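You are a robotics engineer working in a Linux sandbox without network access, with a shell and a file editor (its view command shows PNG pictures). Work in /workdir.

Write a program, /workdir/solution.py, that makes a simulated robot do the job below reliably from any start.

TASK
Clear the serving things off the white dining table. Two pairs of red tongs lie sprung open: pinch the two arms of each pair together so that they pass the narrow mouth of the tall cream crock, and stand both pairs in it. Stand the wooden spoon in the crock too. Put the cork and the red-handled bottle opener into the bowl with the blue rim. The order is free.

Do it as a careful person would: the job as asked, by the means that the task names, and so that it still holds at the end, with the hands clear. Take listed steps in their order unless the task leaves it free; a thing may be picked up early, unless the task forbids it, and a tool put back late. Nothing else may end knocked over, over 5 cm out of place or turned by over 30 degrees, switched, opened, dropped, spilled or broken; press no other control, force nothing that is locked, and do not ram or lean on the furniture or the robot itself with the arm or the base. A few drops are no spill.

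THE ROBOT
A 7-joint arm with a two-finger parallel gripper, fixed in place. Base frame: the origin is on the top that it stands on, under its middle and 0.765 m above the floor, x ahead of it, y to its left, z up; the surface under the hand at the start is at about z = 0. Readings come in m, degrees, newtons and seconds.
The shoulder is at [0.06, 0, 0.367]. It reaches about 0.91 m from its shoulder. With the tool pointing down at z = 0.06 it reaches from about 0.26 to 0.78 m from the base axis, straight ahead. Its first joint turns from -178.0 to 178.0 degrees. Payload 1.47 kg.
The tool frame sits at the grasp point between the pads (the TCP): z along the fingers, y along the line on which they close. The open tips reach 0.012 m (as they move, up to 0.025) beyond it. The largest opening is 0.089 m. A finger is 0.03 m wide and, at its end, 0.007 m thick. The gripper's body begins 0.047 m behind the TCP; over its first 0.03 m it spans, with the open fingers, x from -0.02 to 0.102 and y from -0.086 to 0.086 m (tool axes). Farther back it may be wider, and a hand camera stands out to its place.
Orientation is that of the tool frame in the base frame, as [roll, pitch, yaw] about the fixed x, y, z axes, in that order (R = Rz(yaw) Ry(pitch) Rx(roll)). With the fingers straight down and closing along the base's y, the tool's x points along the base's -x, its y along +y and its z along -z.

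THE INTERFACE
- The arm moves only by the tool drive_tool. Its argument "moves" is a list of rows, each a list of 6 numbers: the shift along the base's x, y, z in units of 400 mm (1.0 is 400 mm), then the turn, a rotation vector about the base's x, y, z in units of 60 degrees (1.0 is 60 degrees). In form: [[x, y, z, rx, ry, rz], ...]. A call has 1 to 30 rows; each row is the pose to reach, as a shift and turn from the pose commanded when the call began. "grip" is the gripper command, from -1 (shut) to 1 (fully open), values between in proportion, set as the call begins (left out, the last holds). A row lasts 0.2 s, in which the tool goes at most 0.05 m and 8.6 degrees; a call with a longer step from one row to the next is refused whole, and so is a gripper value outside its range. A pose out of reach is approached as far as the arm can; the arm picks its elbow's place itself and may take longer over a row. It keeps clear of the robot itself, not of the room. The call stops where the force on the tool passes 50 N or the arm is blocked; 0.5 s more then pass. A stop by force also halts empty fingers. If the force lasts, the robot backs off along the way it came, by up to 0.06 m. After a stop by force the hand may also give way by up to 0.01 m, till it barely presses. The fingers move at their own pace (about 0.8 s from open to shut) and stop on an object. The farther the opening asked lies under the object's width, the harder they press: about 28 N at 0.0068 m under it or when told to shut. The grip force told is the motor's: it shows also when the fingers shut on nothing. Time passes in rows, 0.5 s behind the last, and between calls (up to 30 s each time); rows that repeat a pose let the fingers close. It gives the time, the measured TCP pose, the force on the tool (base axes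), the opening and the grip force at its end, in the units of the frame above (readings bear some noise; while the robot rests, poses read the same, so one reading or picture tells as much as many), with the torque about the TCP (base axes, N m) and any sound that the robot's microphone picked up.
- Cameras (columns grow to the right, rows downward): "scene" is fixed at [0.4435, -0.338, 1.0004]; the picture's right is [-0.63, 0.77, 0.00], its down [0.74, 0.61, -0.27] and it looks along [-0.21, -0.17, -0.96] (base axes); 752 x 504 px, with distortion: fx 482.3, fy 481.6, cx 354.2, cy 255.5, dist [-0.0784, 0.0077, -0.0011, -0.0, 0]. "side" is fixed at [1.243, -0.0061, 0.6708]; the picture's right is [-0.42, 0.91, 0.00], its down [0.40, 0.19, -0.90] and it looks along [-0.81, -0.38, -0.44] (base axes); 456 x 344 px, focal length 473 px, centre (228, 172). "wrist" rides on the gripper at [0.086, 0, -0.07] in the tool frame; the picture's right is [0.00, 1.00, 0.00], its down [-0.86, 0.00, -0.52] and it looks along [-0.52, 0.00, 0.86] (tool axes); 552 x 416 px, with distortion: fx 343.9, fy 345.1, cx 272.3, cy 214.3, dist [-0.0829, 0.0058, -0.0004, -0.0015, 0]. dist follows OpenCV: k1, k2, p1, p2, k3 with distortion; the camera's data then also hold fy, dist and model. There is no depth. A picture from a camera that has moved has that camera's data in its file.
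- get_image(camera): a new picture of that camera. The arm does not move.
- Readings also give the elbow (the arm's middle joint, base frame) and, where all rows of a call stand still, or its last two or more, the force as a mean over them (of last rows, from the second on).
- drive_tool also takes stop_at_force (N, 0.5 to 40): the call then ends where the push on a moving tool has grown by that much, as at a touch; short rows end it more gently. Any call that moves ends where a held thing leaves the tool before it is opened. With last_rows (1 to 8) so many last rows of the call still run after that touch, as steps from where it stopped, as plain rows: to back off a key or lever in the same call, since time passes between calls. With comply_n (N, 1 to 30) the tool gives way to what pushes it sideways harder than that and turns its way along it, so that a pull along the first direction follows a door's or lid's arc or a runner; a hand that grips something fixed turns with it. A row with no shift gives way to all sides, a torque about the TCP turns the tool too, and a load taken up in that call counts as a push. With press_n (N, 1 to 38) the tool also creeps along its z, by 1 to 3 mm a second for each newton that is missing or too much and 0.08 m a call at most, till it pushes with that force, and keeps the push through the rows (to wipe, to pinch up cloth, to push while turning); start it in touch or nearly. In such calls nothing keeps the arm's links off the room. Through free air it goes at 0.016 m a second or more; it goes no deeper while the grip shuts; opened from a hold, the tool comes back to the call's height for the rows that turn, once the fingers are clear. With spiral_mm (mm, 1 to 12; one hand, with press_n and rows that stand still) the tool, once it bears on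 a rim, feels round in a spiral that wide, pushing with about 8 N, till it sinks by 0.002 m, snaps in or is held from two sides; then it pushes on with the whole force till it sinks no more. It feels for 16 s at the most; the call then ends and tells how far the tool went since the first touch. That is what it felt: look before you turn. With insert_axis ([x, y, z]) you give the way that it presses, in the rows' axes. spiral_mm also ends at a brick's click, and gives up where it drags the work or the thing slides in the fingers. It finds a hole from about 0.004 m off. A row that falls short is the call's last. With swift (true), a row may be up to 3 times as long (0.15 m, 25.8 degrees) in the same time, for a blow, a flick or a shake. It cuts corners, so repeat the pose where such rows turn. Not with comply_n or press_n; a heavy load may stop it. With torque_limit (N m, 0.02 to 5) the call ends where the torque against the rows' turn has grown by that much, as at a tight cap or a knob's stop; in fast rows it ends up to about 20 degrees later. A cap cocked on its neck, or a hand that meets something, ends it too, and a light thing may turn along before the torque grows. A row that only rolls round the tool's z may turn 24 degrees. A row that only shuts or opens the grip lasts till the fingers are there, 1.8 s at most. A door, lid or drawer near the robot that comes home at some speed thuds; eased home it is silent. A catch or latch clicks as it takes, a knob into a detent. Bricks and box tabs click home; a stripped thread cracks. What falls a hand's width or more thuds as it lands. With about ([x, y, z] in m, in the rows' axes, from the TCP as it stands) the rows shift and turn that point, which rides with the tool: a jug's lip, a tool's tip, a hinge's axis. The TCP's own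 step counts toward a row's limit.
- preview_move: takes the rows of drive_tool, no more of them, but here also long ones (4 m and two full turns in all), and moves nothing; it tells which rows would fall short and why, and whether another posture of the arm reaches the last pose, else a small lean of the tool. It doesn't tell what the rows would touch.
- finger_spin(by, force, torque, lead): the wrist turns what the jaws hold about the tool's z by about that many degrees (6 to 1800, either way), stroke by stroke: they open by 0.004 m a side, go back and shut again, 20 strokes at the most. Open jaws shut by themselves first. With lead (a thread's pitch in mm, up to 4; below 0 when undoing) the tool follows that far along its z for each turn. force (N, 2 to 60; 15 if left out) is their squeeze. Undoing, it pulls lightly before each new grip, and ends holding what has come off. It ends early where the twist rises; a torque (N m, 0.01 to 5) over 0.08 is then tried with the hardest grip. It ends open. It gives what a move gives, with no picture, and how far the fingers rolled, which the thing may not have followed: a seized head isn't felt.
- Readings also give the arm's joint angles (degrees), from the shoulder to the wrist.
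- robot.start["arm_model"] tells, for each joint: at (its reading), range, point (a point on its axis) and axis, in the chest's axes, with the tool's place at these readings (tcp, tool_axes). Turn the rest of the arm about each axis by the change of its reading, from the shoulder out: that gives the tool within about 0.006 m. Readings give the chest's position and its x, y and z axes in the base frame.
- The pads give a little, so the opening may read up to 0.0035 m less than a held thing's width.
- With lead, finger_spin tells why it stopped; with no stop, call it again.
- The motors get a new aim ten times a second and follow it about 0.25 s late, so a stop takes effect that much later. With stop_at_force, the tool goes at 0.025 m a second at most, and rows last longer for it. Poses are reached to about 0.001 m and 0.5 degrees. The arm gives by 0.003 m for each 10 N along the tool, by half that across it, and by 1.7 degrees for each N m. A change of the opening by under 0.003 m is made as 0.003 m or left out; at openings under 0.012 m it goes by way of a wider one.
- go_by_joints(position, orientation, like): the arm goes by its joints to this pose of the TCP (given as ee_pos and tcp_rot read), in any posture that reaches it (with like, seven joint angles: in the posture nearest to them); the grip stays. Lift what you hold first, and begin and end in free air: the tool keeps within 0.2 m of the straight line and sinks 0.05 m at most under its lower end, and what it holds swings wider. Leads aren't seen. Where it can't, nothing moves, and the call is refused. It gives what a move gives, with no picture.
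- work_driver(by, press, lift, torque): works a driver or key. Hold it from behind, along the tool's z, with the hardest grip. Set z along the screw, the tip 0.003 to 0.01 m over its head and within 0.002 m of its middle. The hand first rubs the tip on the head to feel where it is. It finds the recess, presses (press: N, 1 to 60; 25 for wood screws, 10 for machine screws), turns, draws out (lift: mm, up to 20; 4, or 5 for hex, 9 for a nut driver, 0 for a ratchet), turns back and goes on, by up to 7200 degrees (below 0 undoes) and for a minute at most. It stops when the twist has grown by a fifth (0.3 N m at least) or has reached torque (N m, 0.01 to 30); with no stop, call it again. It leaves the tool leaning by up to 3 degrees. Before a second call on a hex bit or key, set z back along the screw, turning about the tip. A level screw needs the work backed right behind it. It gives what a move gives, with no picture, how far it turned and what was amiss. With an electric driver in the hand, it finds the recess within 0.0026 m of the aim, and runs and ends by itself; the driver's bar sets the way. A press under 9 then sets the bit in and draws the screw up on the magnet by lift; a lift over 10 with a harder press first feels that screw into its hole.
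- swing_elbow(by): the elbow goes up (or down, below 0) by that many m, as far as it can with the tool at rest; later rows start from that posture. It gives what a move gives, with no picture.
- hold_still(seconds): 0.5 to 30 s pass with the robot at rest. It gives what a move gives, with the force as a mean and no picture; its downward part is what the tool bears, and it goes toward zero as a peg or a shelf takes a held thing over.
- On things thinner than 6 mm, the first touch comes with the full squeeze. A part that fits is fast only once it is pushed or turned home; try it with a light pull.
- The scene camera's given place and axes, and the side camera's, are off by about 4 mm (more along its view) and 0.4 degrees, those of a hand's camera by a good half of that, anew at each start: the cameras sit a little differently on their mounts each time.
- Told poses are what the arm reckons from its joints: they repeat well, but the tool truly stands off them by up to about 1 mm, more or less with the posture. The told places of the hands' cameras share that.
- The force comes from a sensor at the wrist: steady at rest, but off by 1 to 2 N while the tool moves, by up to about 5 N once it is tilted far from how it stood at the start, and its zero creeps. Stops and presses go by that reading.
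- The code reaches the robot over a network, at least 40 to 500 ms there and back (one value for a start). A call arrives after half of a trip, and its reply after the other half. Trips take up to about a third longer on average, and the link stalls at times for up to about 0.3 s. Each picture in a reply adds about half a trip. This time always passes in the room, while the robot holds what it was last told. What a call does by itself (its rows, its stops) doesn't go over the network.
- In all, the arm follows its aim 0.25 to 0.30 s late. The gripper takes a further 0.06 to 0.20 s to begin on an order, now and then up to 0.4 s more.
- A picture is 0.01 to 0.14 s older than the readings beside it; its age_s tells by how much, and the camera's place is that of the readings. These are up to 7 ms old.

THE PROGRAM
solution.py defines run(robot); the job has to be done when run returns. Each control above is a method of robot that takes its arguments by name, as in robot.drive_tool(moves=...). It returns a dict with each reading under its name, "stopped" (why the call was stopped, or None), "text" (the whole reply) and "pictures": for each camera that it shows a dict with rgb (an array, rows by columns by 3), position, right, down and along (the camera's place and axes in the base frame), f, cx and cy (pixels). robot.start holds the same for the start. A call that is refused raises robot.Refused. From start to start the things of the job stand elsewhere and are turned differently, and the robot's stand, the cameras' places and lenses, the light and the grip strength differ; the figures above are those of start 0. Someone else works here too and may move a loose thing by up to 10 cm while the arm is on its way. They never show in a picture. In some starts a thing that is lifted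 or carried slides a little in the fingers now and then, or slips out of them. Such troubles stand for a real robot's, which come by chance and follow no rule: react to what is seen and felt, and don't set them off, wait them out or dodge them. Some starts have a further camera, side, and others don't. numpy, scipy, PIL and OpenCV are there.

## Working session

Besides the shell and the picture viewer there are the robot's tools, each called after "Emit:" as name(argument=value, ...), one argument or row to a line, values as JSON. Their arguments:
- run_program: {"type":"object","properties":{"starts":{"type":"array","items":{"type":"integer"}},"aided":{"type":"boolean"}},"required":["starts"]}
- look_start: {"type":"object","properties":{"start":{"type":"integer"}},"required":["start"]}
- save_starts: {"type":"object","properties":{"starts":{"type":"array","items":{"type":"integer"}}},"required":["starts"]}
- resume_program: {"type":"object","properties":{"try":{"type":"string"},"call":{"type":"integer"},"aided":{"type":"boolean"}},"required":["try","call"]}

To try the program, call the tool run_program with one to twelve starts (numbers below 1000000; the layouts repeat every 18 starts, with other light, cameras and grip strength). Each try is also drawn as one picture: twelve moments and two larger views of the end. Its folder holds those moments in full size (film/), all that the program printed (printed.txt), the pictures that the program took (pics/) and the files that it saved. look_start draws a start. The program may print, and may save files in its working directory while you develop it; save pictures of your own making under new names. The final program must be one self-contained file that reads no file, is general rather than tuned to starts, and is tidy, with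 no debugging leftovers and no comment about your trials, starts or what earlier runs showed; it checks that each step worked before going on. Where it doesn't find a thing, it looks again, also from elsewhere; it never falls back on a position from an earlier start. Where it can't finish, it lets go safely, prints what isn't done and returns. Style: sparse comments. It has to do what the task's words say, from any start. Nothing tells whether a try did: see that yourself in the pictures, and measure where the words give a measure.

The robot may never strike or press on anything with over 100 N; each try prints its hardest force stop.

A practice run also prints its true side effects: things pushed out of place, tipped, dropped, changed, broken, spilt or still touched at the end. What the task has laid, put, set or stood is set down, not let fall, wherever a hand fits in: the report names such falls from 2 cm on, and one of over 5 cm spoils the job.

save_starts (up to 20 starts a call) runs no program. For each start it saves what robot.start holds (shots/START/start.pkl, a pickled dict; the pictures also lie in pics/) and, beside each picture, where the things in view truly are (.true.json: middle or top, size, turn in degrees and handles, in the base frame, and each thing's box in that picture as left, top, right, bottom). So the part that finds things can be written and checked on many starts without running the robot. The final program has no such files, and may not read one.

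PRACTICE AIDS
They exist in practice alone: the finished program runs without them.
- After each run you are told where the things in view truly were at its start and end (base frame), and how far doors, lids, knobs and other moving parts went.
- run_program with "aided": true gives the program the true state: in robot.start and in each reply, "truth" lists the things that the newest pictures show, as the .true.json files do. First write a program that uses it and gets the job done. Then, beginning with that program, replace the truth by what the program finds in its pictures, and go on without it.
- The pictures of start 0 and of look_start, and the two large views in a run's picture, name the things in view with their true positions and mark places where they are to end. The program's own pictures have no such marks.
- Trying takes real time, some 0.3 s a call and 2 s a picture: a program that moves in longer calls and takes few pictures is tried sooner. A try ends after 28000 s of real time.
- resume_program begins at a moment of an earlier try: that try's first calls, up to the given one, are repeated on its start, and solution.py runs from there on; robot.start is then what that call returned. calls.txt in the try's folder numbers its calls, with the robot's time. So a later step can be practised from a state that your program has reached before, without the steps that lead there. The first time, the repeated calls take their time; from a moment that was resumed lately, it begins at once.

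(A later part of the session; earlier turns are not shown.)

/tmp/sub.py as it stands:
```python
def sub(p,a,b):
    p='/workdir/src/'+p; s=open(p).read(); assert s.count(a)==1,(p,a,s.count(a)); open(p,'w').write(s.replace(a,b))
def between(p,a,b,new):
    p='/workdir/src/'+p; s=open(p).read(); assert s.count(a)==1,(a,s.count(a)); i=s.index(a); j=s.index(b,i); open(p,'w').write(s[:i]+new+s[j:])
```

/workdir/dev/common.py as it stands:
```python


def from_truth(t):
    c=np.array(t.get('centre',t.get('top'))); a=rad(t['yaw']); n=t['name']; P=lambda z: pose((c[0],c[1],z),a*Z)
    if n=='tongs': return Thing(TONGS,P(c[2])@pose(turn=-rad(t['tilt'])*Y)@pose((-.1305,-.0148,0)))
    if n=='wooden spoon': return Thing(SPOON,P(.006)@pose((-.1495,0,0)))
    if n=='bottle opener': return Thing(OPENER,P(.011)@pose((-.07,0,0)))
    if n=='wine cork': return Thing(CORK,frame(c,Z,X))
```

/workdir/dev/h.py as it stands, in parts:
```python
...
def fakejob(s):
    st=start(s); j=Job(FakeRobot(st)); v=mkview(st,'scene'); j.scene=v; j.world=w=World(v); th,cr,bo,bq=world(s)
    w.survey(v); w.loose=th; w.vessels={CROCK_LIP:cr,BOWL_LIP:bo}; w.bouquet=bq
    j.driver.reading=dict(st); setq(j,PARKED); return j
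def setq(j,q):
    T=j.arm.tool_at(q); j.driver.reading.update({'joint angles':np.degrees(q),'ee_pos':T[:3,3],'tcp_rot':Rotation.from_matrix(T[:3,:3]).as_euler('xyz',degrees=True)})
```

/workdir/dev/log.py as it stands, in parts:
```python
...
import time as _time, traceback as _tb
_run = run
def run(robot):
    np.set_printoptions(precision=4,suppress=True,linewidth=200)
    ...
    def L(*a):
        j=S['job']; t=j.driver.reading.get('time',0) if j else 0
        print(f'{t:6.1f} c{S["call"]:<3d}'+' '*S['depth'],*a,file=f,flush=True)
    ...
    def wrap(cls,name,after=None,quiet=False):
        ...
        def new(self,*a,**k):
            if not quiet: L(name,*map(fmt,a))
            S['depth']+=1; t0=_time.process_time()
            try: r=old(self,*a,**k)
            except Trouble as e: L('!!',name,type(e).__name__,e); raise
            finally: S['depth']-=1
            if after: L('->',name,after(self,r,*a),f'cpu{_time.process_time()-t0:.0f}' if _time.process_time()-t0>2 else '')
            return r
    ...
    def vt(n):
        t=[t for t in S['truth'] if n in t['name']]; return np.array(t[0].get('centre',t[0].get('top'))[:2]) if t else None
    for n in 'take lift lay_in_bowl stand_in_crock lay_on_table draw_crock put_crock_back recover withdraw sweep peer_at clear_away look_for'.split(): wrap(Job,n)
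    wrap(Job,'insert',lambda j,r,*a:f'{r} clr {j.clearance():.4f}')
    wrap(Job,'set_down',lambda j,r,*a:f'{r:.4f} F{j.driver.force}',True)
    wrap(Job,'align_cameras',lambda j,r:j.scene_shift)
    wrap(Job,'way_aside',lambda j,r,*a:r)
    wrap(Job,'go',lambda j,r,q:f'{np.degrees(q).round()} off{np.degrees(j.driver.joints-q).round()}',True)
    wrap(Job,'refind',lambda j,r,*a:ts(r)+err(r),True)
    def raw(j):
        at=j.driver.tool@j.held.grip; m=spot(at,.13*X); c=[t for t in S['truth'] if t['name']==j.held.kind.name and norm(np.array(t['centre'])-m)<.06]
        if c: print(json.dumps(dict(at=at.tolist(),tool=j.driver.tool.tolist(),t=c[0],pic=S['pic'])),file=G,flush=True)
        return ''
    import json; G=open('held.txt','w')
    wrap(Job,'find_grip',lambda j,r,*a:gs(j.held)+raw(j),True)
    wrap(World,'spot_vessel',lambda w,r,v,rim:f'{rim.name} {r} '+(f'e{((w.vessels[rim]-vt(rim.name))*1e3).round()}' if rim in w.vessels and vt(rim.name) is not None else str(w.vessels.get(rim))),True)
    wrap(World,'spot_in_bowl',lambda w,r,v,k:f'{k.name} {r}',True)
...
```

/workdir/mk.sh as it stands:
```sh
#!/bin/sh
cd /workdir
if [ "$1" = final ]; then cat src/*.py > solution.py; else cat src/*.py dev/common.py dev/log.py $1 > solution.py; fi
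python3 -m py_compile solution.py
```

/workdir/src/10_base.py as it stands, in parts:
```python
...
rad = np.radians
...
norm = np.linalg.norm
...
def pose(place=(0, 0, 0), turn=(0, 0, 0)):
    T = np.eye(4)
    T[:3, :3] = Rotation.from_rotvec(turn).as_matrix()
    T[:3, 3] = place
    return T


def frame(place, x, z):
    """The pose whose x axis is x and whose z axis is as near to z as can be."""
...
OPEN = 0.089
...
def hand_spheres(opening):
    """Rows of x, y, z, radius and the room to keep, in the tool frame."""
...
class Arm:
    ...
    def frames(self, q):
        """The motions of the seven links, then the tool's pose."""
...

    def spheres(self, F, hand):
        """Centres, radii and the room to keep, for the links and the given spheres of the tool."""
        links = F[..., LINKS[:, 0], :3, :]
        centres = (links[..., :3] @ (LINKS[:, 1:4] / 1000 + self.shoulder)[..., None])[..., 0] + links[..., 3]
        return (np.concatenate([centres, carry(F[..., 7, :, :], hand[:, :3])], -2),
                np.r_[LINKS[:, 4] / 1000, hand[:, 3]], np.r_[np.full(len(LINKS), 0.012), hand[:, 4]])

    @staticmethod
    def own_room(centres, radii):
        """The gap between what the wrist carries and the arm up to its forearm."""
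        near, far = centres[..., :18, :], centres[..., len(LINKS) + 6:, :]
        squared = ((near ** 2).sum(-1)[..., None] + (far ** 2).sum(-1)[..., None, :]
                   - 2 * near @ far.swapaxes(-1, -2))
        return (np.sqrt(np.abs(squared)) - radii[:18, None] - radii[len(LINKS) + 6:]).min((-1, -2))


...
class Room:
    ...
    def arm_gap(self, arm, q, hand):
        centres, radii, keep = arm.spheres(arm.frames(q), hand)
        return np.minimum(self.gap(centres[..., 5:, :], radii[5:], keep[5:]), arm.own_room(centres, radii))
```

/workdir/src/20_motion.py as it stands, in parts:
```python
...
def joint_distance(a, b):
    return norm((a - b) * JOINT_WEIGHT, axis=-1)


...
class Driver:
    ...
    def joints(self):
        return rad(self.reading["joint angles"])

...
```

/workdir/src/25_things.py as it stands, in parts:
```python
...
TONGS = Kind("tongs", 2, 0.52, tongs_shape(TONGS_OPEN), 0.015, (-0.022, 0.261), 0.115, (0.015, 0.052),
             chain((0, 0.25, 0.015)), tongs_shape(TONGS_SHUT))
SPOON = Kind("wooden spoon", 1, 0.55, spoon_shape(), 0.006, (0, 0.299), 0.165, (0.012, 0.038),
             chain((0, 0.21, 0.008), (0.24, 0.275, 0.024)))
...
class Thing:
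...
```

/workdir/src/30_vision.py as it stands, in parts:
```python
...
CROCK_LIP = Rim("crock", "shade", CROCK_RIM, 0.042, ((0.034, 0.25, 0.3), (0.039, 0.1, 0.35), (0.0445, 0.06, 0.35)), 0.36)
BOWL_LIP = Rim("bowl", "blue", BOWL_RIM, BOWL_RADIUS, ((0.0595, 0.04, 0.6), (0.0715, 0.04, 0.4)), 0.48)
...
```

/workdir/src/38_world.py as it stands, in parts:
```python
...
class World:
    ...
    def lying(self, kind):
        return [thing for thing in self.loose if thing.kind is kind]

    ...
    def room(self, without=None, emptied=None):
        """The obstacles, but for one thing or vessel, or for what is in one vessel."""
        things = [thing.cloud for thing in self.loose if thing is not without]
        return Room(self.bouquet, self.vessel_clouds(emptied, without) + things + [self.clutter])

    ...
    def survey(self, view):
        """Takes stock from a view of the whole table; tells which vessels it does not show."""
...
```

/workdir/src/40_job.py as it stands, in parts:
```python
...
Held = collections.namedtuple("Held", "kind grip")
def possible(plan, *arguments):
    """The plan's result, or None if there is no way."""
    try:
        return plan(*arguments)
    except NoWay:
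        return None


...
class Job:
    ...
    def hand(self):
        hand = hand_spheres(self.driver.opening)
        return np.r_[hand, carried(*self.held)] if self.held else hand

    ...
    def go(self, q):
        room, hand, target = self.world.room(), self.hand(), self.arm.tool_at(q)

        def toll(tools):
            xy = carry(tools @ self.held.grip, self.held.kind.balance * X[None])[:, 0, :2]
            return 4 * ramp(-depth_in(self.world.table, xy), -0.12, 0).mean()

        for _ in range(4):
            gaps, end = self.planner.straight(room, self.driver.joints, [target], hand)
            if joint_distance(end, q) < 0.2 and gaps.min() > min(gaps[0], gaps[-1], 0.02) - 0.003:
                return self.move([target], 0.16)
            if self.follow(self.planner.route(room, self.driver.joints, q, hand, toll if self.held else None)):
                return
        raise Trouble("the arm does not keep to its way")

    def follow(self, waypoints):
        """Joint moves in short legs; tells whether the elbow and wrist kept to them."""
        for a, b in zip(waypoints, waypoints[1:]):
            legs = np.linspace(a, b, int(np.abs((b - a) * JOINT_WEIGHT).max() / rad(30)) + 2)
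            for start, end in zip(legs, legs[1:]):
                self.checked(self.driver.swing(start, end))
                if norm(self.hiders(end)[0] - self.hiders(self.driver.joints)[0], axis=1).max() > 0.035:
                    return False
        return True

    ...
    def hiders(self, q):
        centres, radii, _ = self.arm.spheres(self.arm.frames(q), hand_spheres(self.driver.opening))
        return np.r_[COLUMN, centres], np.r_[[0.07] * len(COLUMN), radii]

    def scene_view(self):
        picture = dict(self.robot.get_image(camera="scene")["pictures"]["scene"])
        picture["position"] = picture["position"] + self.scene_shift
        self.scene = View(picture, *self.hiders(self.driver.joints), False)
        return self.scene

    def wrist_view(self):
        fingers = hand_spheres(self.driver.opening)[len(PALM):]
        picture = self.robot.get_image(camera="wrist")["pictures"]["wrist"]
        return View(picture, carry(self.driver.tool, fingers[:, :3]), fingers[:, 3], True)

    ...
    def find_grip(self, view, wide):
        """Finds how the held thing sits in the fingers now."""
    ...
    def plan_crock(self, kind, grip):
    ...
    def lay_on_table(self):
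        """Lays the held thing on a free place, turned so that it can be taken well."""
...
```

```bash
cd /workdir; grep -n -A400 'clear_away wooden spoon 0' runs/022_start51/log.txt | grep -v -E ' pic |spot_in_bowl|spot_vessel bowl' | head -150 | sed 's/  */ /g' | cut -c1-150
```

```text
87: 163.1 c76 clear_away wooden spoon 0
88- 163.1 c76 take woode@[ 0.1396 -0.559 0.006 ] yaw-135.1 el0.0 True . .
89- 174.7 c80 -> go [ -34. 34. -35. 126. -6. 18. -102.] off[-1. -0. 1. 0. -2. 0. 2.] 
90- 174.7 c81 drive_tool grip p [ 0.2003 -0.4984 0.1 ] w 0.0376 F [-0.8, 0.4, 0.1]
92- 176.3 c82 -> refind woode@[ 0.1393 -0.5495 0.006 ] yaw-135.1 el0.0 e(2,5,-0d) 
94- 181.2 c85 between_pads True e(2,5,-0d)
95- 181.2 c85 lift woode@[ 0.1393 -0.5495 0.006 ] yaw-135.1 el0.0 .
96- 181.2 c86 drive_tool grip p [ 0.2002 -0.49 0.0303] w 0.0124 F [0.1, -0.4, 0.8]
98- 185.8 c88 in_hand q0.94
99- 185.8 c88 -> find_grip st[0.0816 0.0035 0.0242] ax[-0.921 -0.002 0.39 ] 
100- 185.8 c88 stand_in_crock
101- 185.8 c88 !! stand_in_crock NoWay the arm cannot get there
102- 185.8 c88 !! clear_away NoWay the arm cannot get there
103- 185.8 c88 recover
104- 185.8 c88 withdraw
105- 185.8 c88 lay_on_table
106- 190.9 c89 -> go [ -53. 45. -32. 102. -1. 32. -100.] off[ 1. 0. -1. 0. 1. 0. -1.] 
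107- 194.7 c91 drive_tool stopped in row 11: the force on the tool p [ 0.0956 -0.6093 0.0305] w 0.0124 F [-0.1, 0.1, 0.3]
108- 197.7 c91 -> set_down -0.0017 F[-0.1 0.1 0.3] 
109- 197.7 c92 drive_tool grip p [ 0.0956 -0.6093 0.0304] w 0.038 F [-0.2, 0.2, 0.2]
110- 209.1 c97 -> go [ -40. -35. 0. 125. 0. 90. -100.] off[ 3. 0. -2. -0. -1. 0. 1.] 
112- 209.1 c98 -> spot_vessel crock True e[ 5. -2.] 
116- 209.1 c98 -> survey lost [] stood [] laid ['bottle opener', 'cork'] clutter 245 | ton e(6,0,-0d) | ton e(-3,-8,0d) | woo e(3,-2,-0d) cpu3
117- 209.1 c98 clear_away wooden spoon 2
118- 209.1 c98 take woode@[ 0.0159 -0.6489 0.006 ] yaw-155.1 el0.0 True . .
119- 220.8 c102 -> go [ -54. 48. -32. 99. 3. 33. -103.] off[ 0. 0. -0. 0. 0. 0. -0.] 
120- 220.8 c103 drive_tool grip p [ 0.0936 -0.6125 0.1003] w 0.038 F [0.0, 0.1, 0.2]
122- 222.2 c104 -> refind woode@[ 0.0138 -0.642 0.006 ] yaw-155.4 el0.0 e(1,5,-0d) 
124- 227.2 c107 between_pads True e(1,5,-0d)
125- 227.2 c107 lift woode@[ 0.0138 -0.642 0.006 ] yaw-155.4 el0.0 .
126- 227.2 c108 drive_tool grip p [ 0.0911 -0.6064 0.0305] w 0.0124 F [-0.3, 0.7, 3.3]
128- 232.6 c110 in_hand q0.94
129- 232.6 c110 -> find_grip st[0.083 0.003 0.0248] ax[-0.927 -0. 0.375] 
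130- 232.6 c110 stand_in_crock
131- 232.6 c110 !! stand_in_crock NoWay the arm cannot get there
132- 232.6 c110 !! clear_away NoWay the arm cannot get there
133- 232.6 c110 recover
134- 232.6 c110 withdraw
135- 232.6 c110 lay_on_table
136- 236.7 c111 -> go [ -50. 47. -36. 102. 8. 31. -106.] off[-2. -1. 3. -0. -4. 0. 3.] 
137- 240.6 c113 drive_tool stopped in row 11: the force on the tool p [ 0.0939 -0.6079 0.0304] w 0.0124 F [0.1, -0.1, 0.6]
138- 243.6 c113 -> set_down -0.0024 F[ 0.1 -0.1 0.6] 
139- 243.6 c114 drive_tool grip p [ 0.0939 -0.6079 0.0303] w 0.038 F [0.1, 0.1, 0.2]
140- 255.0 c119 -> go [ -40. -35. 0. 125. 0. 90. -102.] off[ 3. 0. -2. 0. -1. -0. 2.] 
142- 255.0 c120 -> spot_vessel crock True e[ 5. -3.] 
146- 255.0 c120 -> survey lost [] stood [] laid ['bottle opener', 'cork'] clutter 238 | ton e(6,0,-0d) | ton e(-3,-8,0d) | woo e(0,-3,-0d) cpu3
147- 255.0 c120 clear_away tongs 0
148- 255.0 c120 take tongs@[ 0.3729 -0.2971 0.015 ] yaw-134.8 el0.0 True . .
149- 264.0 c123 -> go [-19. 26. -3. 124. -33. 45. -41.] off[ 1. 0. -1. -0. 1. 0. -0.] 
150- 264.0 c124 drive_tool grip p [ 0.4378 -0.2312 0.1001] w 0.052 F [-0.1, 0.4, 0.3]
152- 265.8 c125 -> refind tongs@[ 0.3785 -0.2822 0.015 ] yaw-135.0 el0.0 e(3,7,-0d) 
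154- 270.9 c128 between_pads True e(3,7,-0d)
155- 270.9 c128 lift tongs@[ 0.3785 -0.2822 0.015 ] yaw-135.0 el0.0 .
156- 270.9 c129 drive_tool grip p [ 0.444 -0.2168 0.0308] w 0.016 F [0.5, -0.1, 1.0]
158- 275.6 c131 in_hand q0.82
159- 275.6 c131 -> find_grip st[0.0236 0.0026 0.0172] ax[-0.924 -0.01 0.381] 
160- 275.6 c131 stand_in_crock
161- 283.2 c134 -> go [-31. -0. 0. 114. -74. 55. 100.] off[ 8. -0. -8. 0. -0. -0. -1.] 
163- 283.2 c135 in_hand q0.80
164- 283.2 c135 -> find_grip st[0.0207 0.0025 0.0163] ax[-0.92 -0.006 0.391] 
165- 283.2 c135 -> spot_vessel crock True e[ 5. -1.] 
166- 283.2 c135 insert -1.6087 .
168- 290.7 c138 in_hand q0.82
169- 290.7 c138 -> find_grip st[0.0212 0.0027 0.0159] ax[-0.918 -0.012 0.398] 
170- 304.4 c142 drive_tool stopped in row 11: the force on the tool p [ 0.3341 -0.5489 0.259 ] w 0.016 F [-0.2, 0.1, 0.5]
172- 307.3 c143 find_rim crock [ 0.0031 -0.0108] 0.21 vis0.23
173- 307.3 c143 inside_crock True
174- 307.3 c143 -> insert True clr 0.0156 
175- 307.3 c144 drive_tool grip p [ 0.333 -0.5492 0.2587] w 0.034 F [0.1, 0.4, 0.4]
176- 317.8 c148 -> go [-30. -35. 0. 125. 0. 90. 120.] off[-1. -0. 1. 0. -0. -0. -0.] 
178- 317.8 c149 -> spot_vessel crock True e[ 4. -2.] 
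182- 317.8 c149 -> survey lost [] stood ['tongs'] laid ['bottle opener', 'cork'] clutter 239 | ton e(7,2,0d) | woo e(3,-2,-0d) cpu3
183- 317.8 c149 clear_away tongs 0
184- 317.8 c149 take tongs@[ 0.2056 -0.3284 0.015 ] yaw47.1 el0.0 False . .
185- 326.7 c151 -> go [-57. 11. 1. 150. -71. 31. -37.] off[ 3. -0. -3. 0. 1. -0. -1.] 
186- 326.7 c152 drive_tool grip p [ 0.21 -0.3228 0.1006] w 0.072 F [-0.3, 0.2, 0.3]
188- 328.7 c153 -> refind tongs@[ 0.2011 -0.3229 0.015 ] yaw46.9 el0.0 e(3,8,-0d) 
190- 333.6 c156 between_pads True e(3,8,-0d)
191- 333.6 c156 lift tongs@[ 0.2011 -0.3229 0.015 ] yaw46.9 el0.0 .
192- 333.6 c157 drive_tool grip p [ 0.2067 -0.3175 0.0308] w 0.0124 F [0.7, 0.5, 0.4]
194- 339.2 c159 in_hand q0.82
195- 339.2 c159 -> find_grip st[ 0.1121 -0.0028 0.0138] ax[ 0.868 -0.009 -0.496] 
196- 339.2 c159 lay_on_table
197- 343.2 c160 -> go [-54. 17. 1. 138. -61. 34. -44.] off[ 0. -0. -0. 0. -1. -0. 0.] 
198- 347.0 c162 drive_tool stopped in row 10: the force on the tool p [ 0.2586 -0.3741 0.0311] w 0.0124 F [-0.1, 0.7, 0.7]
199- 349.7 c162 -> set_down 0.0003 F[-0.1 0.7 0.7] 
200- 349.7 c163 drive_tool grip p [ 0.2586 -0.3739 0.0315] w 0.07 F [-0.1, 0.2, 0.2]
201- 359.4 c167 -> go [-40. -35. 0. 125. 0. 90. -45.] off[ 0. -0. 0. 0. -0. 0. 0.] 
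203- 359.4 c168 -> spot_vessel crock True [ 0.343 -0.5374] 
207- 359.4 c168 -> survey lost [] stood ['tongs'] laid ['bottle opener', 'cork'] clutter 249 | ton e(6,0,-0d) | woo e(3,-2,-0d) cpu3
208- 359.4 c168 clear_away tongs 0
209- 359.4 c168 take tongs@[ 0.2539 -0.3844 0.015 ] yaw45.8 el0.0 True . .
210- 371.1 c173 -> go [-24. 75. -78. 107. 82. 101. 6.] off[-1. -4. 3. -0. -3. -4. 0.] 
211- 371.1 c174 drive_tool grip p [ 0.1891 -0.4504 0.1005] w 0.052 F [0.1, 0.6, -0.1]
213- 372.9 c175 -> refind tongs@[ 0.2487 -0.3869 0.015 ] yaw45.5 el0.0 e(1,-3,-0d) 
215- 377.9 c178 between_pads True e(1,-3,-0d)
216- 377.9 c178 lift tongs@[ 0.2487 -0.3869 0.015 ] yaw45.5 el0.0 .
217- 377.9 c179 drive_tool grip p [ 0.1843 -0.4525 0.0303] w 0.0156 F [0.9, 1.6, 2.0]
219- 382.7 c181 in_hand q0.86
220- 382.7 c181 -> find_grip st[0.0243 0.0013 0.0135] ax[-0.898 -0.015 0.44 ] 
221- 382.7 c181 stand_in_crock
222- 402.8 c192 !! go Trouble the arm does not keep to its way
223- 402.8 c192 !! stand_in_crock Trouble the arm does not keep to its way
224- 402.8 c192 !! clear_away Trouble the arm does not keep to its way
225- 402.8 c192 recover
226- 402.8 c192 withdraw
227- 402.8 c192 lay_on_table
228- 402.8 c192 !! go NoWay no clear way for the arm
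229- 402.8 c192 !! lay_on_table NoWay no clear way for the arm
230- 412.2 c194 drive_tool stopped in row 22: the force on the tool p [ 0.4713 -0.4188 0.2482] w 0.0156 F [0.3, 0.1, 0.6]
231- 417.3 c195 drive_tool grip p [ 0.4712 -0.4188 0.2481] w 0.036 F [-0.2, 0.4, 0.3]
232- 419.2 c195 withdraw
233- 424.3 c198 -> go [-20. -35. 0. 125. 0. 90. 132.] off[-1. -0. 1. 0. 0. -0. -0.] 
235- 424.3 c199 -> spot_vessel crock True e[ 4. -2.] 
239- 424.3 c199 -> survey lost [] stood ['tongs'] laid ['bottle opener', 'cork'] clutter 309 | woo e(1,-3,-0d) cpu2
240- 424.3 c199 clear_away tongs 1
241- 424.3 c199 look_for tongs
242- 424.3 c199 sweep .
243- 424.3 c199 peer_at [-0.1917 -0.1896 0. ] .
244- 428.9 c201 REFUSED go_by_joints it found no way there; nothing moved
245- 431.5 c203 REFUSED go_by_joints it found no way there; nothing moved
246- 433.0 c205 REFUSED go_by_joints it found no way there; nothing moved
247- 434.2 c207 REFUSED go_by_joints it found no way there; nothing moved
248- 434.2 c208 REFUSED go_by_joints it found no way there; nothing moved
249- 434.2 c209 REFUSED go_by_joints it found no way there; nothing moved
250- 436.2 c211 REFUSED go_by_joints it found no way there; nothing moved
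251- 437.5 c213 REFUSED go_by_joints it found no way there; nothing moved
252- 437.5 c214 REFUSED go_by_joints it found no way there; nothing moved
253- 439.0 c216 REFUSED go_by_joints it found no way there; nothing moved
254- 440.2 c218 REFUSED go_by_joints it found no way there; nothing moved
255- 440.2 c219 REFUSED go_by_joints it found no way there; nothing moved
256- 440.2 c220 REFUSED go_by_joints it found no way there; nothing moved
257- 442.1 c222 REFUSED go_by_joints it found no way there; nothing moved
258- 443.4 c224 REFUSED go_by_joints it found no way there; nothing moved
259- 443.4 c225 REFUSED go_by_joints it found no way there; nothing moved
260- 444.9 c227 REFUSED go_by_joints it found no way there; nothing moved
261- 446.1 c229 REFUSED go_by_joints it found no way there; nothing moved
262- 446.1 c230 REFUSED go_by_joints it found no way there; nothing moved
263- 446.1 c231 REFUSED go_by_joints it found no way there; nothing moved
264- 447.9 c233 REFUSED go_by_joints it found no way there; nothing moved
265- 449.2 c235 REFUSED go_by_joints it found no way there; nothing moved
266- 449.2 c236 REFUSED go_by_joints it found no way there; nothing moved
267- 450.7 c238 REFUSED go_by_joints it found no way there; nothing moved
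268- 451.9 c239 !! go Trouble the arm does not keep to its way
269- 451.9 c239 !! peer_at Trouble the arm does not keep to its way
270- 451.9 c239 !! sweep Trouble the arm does not keep to its way
271- 451.9 c239 !! look_for Trouble the arm does not keep to its way
272- 451.9 c239 !! clear_away Trouble the arm does not keep to its way
273- 451.9 c239 recover
274- 451.9 c239 withdraw
```

```bash
cd /workdir && python3 - <<'E'
s=open('/workdir/dev/log.py').read()
s=s.replace("    wrap(Job,'refind'","""    def sw(d,r,a,b,*_):
        j=S['job']; dev=norm(j.hiders(b)[0]-j.hiders(d.joints)[0],axis=1).max()
        return f'{np.degrees(b).round()} off{np.degrees(d.joints-b).round()} dev{dev:.3f}' if dev>.02 or VERBOSE else None
    wrap(Driver,'swing',sw,True)
    wrap(Job,'refind'""").replace("if after: L('->',name,after(self,r,*a),","if after and (txt:=after(self,r,*a)) is not None: L('->',name,txt,").replace("_run = run\n","_run = run; VERBOSE=False\n")
open('/workdir/dev/log.py','w').write(s)
E
cat > /tmp/exp2.py <<'E'
VERBOSE=True
def _run(robot):
    j=Job(robot); j.world=w=World(j.scene_view()); w.survey(j.scene)
    w.vessels={CROCK_LIP:np.array([.343,-.5374]),BOWL_LIP:np.array([.148,-.742])}; w.stood=[TONGS]; j.bearing=-1.6087
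    w.loose=w.lying(SPOON); w.clutter=w.clutter[w.clutter[:,0]>.48]; print(w.bouquet,len(w.loose)); w.bouquet=np.array([-.042,-.297])
    ax=np.array([-.898,-.015,.44]); g=frame((0,0,0),ax,-X); g[:3,3]=-g[:3,:3]@[.0243,.0013,.0135]; j.held=Held(TONGS,g)
    j.find_grip(j.wrist_view(),True)
    old=j.planner.route
    def route(*a):
        r=old(*a); print('route',[np.degrees(q).round().tolist() for q in r]); return r
    j.planner.route=route
    tr,q=j.plan_crock(*j.held); print(np.degrees(q).round())
    try: j.go(q)
    except Trouble as e: print(e)
    print(np.degrees(j.driver.joints).round(), w.room().arm_gap(j.arm,j.driver.joints[None],j.hand()))
E
./mk.sh /tmp/exp2.py
```

```text
(no output)
```

Emit:
resume_program(
  try="022_start51",
  call=181,
  aided=true,
)

```text
start 51: the program ran to its end; ended at 407 s after 13 calls; force stops 0; side effects: counter tongs is still touched; counter tongs/arm is still touched; picture: runs/023_start51/film.png
truly, at the start (base frame, m): wine cork middle [0.489, -0.571, 0.022], turned -121.0 degrees; breakfast bowl middle [0.148, -0.742, 0.033], turned 135.0 degrees; bottle opener middle [-0.007, -0.53, 0.012], turned 135.0 degrees; wooden spoon middle [0.148, -0.544, 0.008], turned -135.0 degrees; crock top [0.339, -0.535, 0.005], turned 109.0 degrees; tongs middle [0.375, -0.311, 0.013], turned -135.0 degrees; tongs middle [0.198, -0.309, 0.015], turned 47.0 degrees; tied bouquet middle [-0.042, -0.297, 0.214], turned 135.0 degrees; glass vase middle [-0.042, -0.297, 0.118], turned 135.0 degrees; utensil crock middle [0.339, -0.535, 0.101], turned 109.0 degrees
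truly, at the end (base frame, m): wine cork middle [0.133, -0.727, 0.031], turned -146.0 degrees; breakfast bowl middle [0.148, -0.742, 0.033], turned 135.0 degrees; bottle opener middle [0.136, -0.765, 0.051], turned -123.0 degrees; wooden spoon middle [0.028, -0.638, 0.008], turned -155.0 degrees; tongs middle [0.326, -0.527, 0.14], turned -90.0 degrees; tongs middle [0.47, -0.429, 0.36], turned 21.0 degrees; utensil crock middle [0.339, -0.535, 0.101], turned 109.0 degrees
truly, parts that move: remote channel button slides from 0 (shut) to 2 (open) mm: -0 at the start, -0 to -0 on the way, -0 at the end; remote power button slides from 0 (shut) to 2 (open) mm: -0 at the start, -0 to -0 on the way, -0 at the end
[-0.0477 -0.2976] 1
[-50.  -0.  19. 112. -69.  54.  96.]
route [[-26.0, 71.0, -75.0, 107.0, 78.0, 96.0, 6.0], [-27.0, 23.0, -60.0, 94.0, 22.0, 99.0, 80.0], [-27.0, 1.0, -26.0, 104.0, -16.0, 58.0, 65.0], [-50.0, -0.0, 19.0, 112.0, -69.0, 54.0, 96.0]]
route [[-12.0, 0.0, -19.0, 112.0, -69.0, 54.0, 96.0], [-50.0, -0.0, 19.0, 112.0, -69.0, 54.0, 96.0]]
route [[-12.0, 0.0, -20.0, 112.0, -69.0, 54.0, 96.0], [-50.0, -0.0, 19.0, 112.0, -69.0, 54.0, 96.0]]
route [[-12.0, 0.0, -20.0, 112.0, -69.0, 54.0, 96.0], [-50.0, -0.0, 19.0, 112.0, -69.0, 54.0, 96.0]]
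the arm does not keep to its way
[-12.   0. -20. 112. -69.  54.  96.] [0.05]
```

```bash
cd /workdir && python3 - <<'E'
exec(open('/tmp/sub.py').read())
sub('40_job.py',"if joint_distance(end, q) < 0.2 and gaps.min()","if self.arm.apart(end, q) < 0.035 and gaps.min()")
sub('40_job.py',"if norm(self.hiders(end)[0] - self.hiders(self.driver.joints)[0], axis=1).max() > 0.035:","if self.arm.apart(self.driver.joints, end) > 0.035:")
sub('10_base.py','''    @staticmethod
    def own_room''','''    def apart(self, a, b):
        """How far the arm lies apart in two postures, from the elbow on."""
        centres = self.spheres(self.frames(np.array([a, b])), hand_spheres(OPEN))[0][:, 9:]
        return norm(centres[0] - centres[1], axis=1).max()

    @staticmethod
    def own_room''')
s=open('/workdir/dev/log.py').read().replace("j=S['job']; dev=norm(j.hiders(b)[0]-j.hiders(d.joints)[0],axis=1).max()","dev=d.arm.apart(b,d.joints)"); open('/workdir/dev/log.py','w').write(s)
E
cat > /tmp/g.py <<'E'
exec(open('/workdir/dev/h.py').read())
j=fakejob(15); w=j.world; w.stood=[TONGS]; sp=w.lying(SPOON)[0]; w.loose=[Thing(SPOON,pose((.028,-.638,.006),rad(-155)*Z)@pose(-.1495*X))]
w.clutter=w.clutter[w.clutter[:,0]>.48]
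ax=np.array([-.898,-.015,.44]); g=frame((0,0,0),ax,-X); g[:3,3]=-g[:3,:3]@[.0243,.0013,.0135]; j.held=Held(TONGS,g)
j.rest=pose((0,0,.015),rad(45.5)*Z)@pose(-.115*X); setq(j,rad([-12,0,-20,112,-69,54,96])); j.driver.reading['grip_width']=.0156
class Done(Exception): pass
def go(q):
    room,hand=w.room(),j.hand(); print('goal',np.degrees(q).round(),room.arm_gap(j.arm,np.array([j.driver.joints,q]),hand))
    for _ in range(4):
        t0=time.time(); r=possible(j.planner.route,room,j.driver.joints,q,hand); print(r and len(r),round(time.time()-t0,1))
    raise Done
j.go=go
try: j.lay_on_table()
except Done: pass
E
python3 /tmp/g.py; grep -n -B3 -A12 'NoWay' runs/022_start75/log.txt | grep -v ' pic ' | head -30 | sed 's/  */ /g' | cut -c1-150
```

```text
94- 180.3 c81 in_hand q0.97
95- 180.3 c81 -> find_grip st[ 0.0801 -0.0013 0.0263] ax[-0.926 0.004 0.377] 
96- 180.3 c81 stand_in_crock
97: 180.3 c81 !! stand_in_crock NoWay the arm cannot get there
98: 180.3 c81 !! clear_away NoWay the arm cannot get there
99- 180.3 c81 recover
100- 180.3 c81 withdraw
101- 180.3 c81 lay_on_table
102- 183.6 c82 -> go [ 3. 36. -28. 113. -11. 36. -82.] off[-1. -0. 1. 0. -1. -0. 1.] 
103- 187.4 c84 drive_tool stopped in row 13: the force on the tool p [ 0.527 -0.2661 0.03 ] w 0.0124 F [-0.3, -0.4, 0.2]
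104- 190.6 c84 -> set_down -0.0043 F[-0.3 -0.4 0.2] 
105- 190.6 c85 drive_tool grip p [ 0.527 -0.2661 0.03 ] w 0.0383 F [-0.5, -0.3, -0.2]
106- 199.7 c89 -> go [ 0. -35. 0. 125. 0. 90. -80.] off[ 1. -0. -1. 0. -0. 0. 1.] 
108- 199.7 c90 -> spot_vessel crock True [ 0.7078 -0.1019] 
109- 199.7 c90 -> spot_vessel bowl True e[ 2. -1.] 
110- 199.7 c90 -> spot_in_bowl bottle opener True Traceback (most recent call last):
  File "/tmp/g.py", line 13, in <module>
    try: j.lay_on_table()
         ~~~~~~~~~~~~~~^^
  File "/workdir/src/40_job.py", line 428, in lay_on_table
    track, q = self.choose(room, ways, gripping(opening), retakable)
               ~~~~~~~~~~~^^^^^^^^^^^^^^^^^^^^^^^^^^^^^^^^^^^^^^^^^^
  File "/workdir/src/40_job.py", line 71, in choose
    if accept is None or accept(ways.tracks[which[k]]):
                         ~~~~~~^^^^^^^^^^^^^^^^^^^^^^^
  File "/workdir/src/40_job.py", line 425, in retakable
    return possible(self.plan_grip, Thing(kind, track[-1] @ grip), True)
  File "/workdir/src/40_job.py", line 17, in possible
    return plan(*arguments)
  File "/workdir/src/40_job.py", line 233, in plan_grip
    return self.choose(room, ways, gripping(kind.span), accept)
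           ~~~~~~~~~~~^^^^^^^^^^^^^^^^^^^^^^^^^^^^^^^^^^^^^^^^^
  File "/workdir/src/40_job.py", line 71, in choose
    if accept is None or accept(ways.tracks[which[k]]):
                         ~~~~~~^^^^^^^^^^^^^^^^^^^^^^^
  File "/workdir/src/40_job.py", line 231, in accept
    return not final or possible(self.plan_bowl if kind in FOR_BOWL else self.plan_crock, kind, grip)
                        ~~~~~~~~^^^^^^^^^^^^^^^^^^^^^^^^^^^^^^^^^^^^^^^^^^^^^^^^^^^^^^^^^^^^^^^^^^^^^
  File "/workdir/src/40_job.py", line 17, in possible
    return plan(*arguments)
  File "/workdir/src/40_job.py", line 348, in plan_crock
    bearings = [(self.bearing + rad(a), abs(a) / 5) for a in (0, -12, 12, -25, 25)]
                 ~~~~~~~~~~~~~^~~~~~~~
TypeError: unsupported operand type(s) for +: 'NoneType' and 'float'
```

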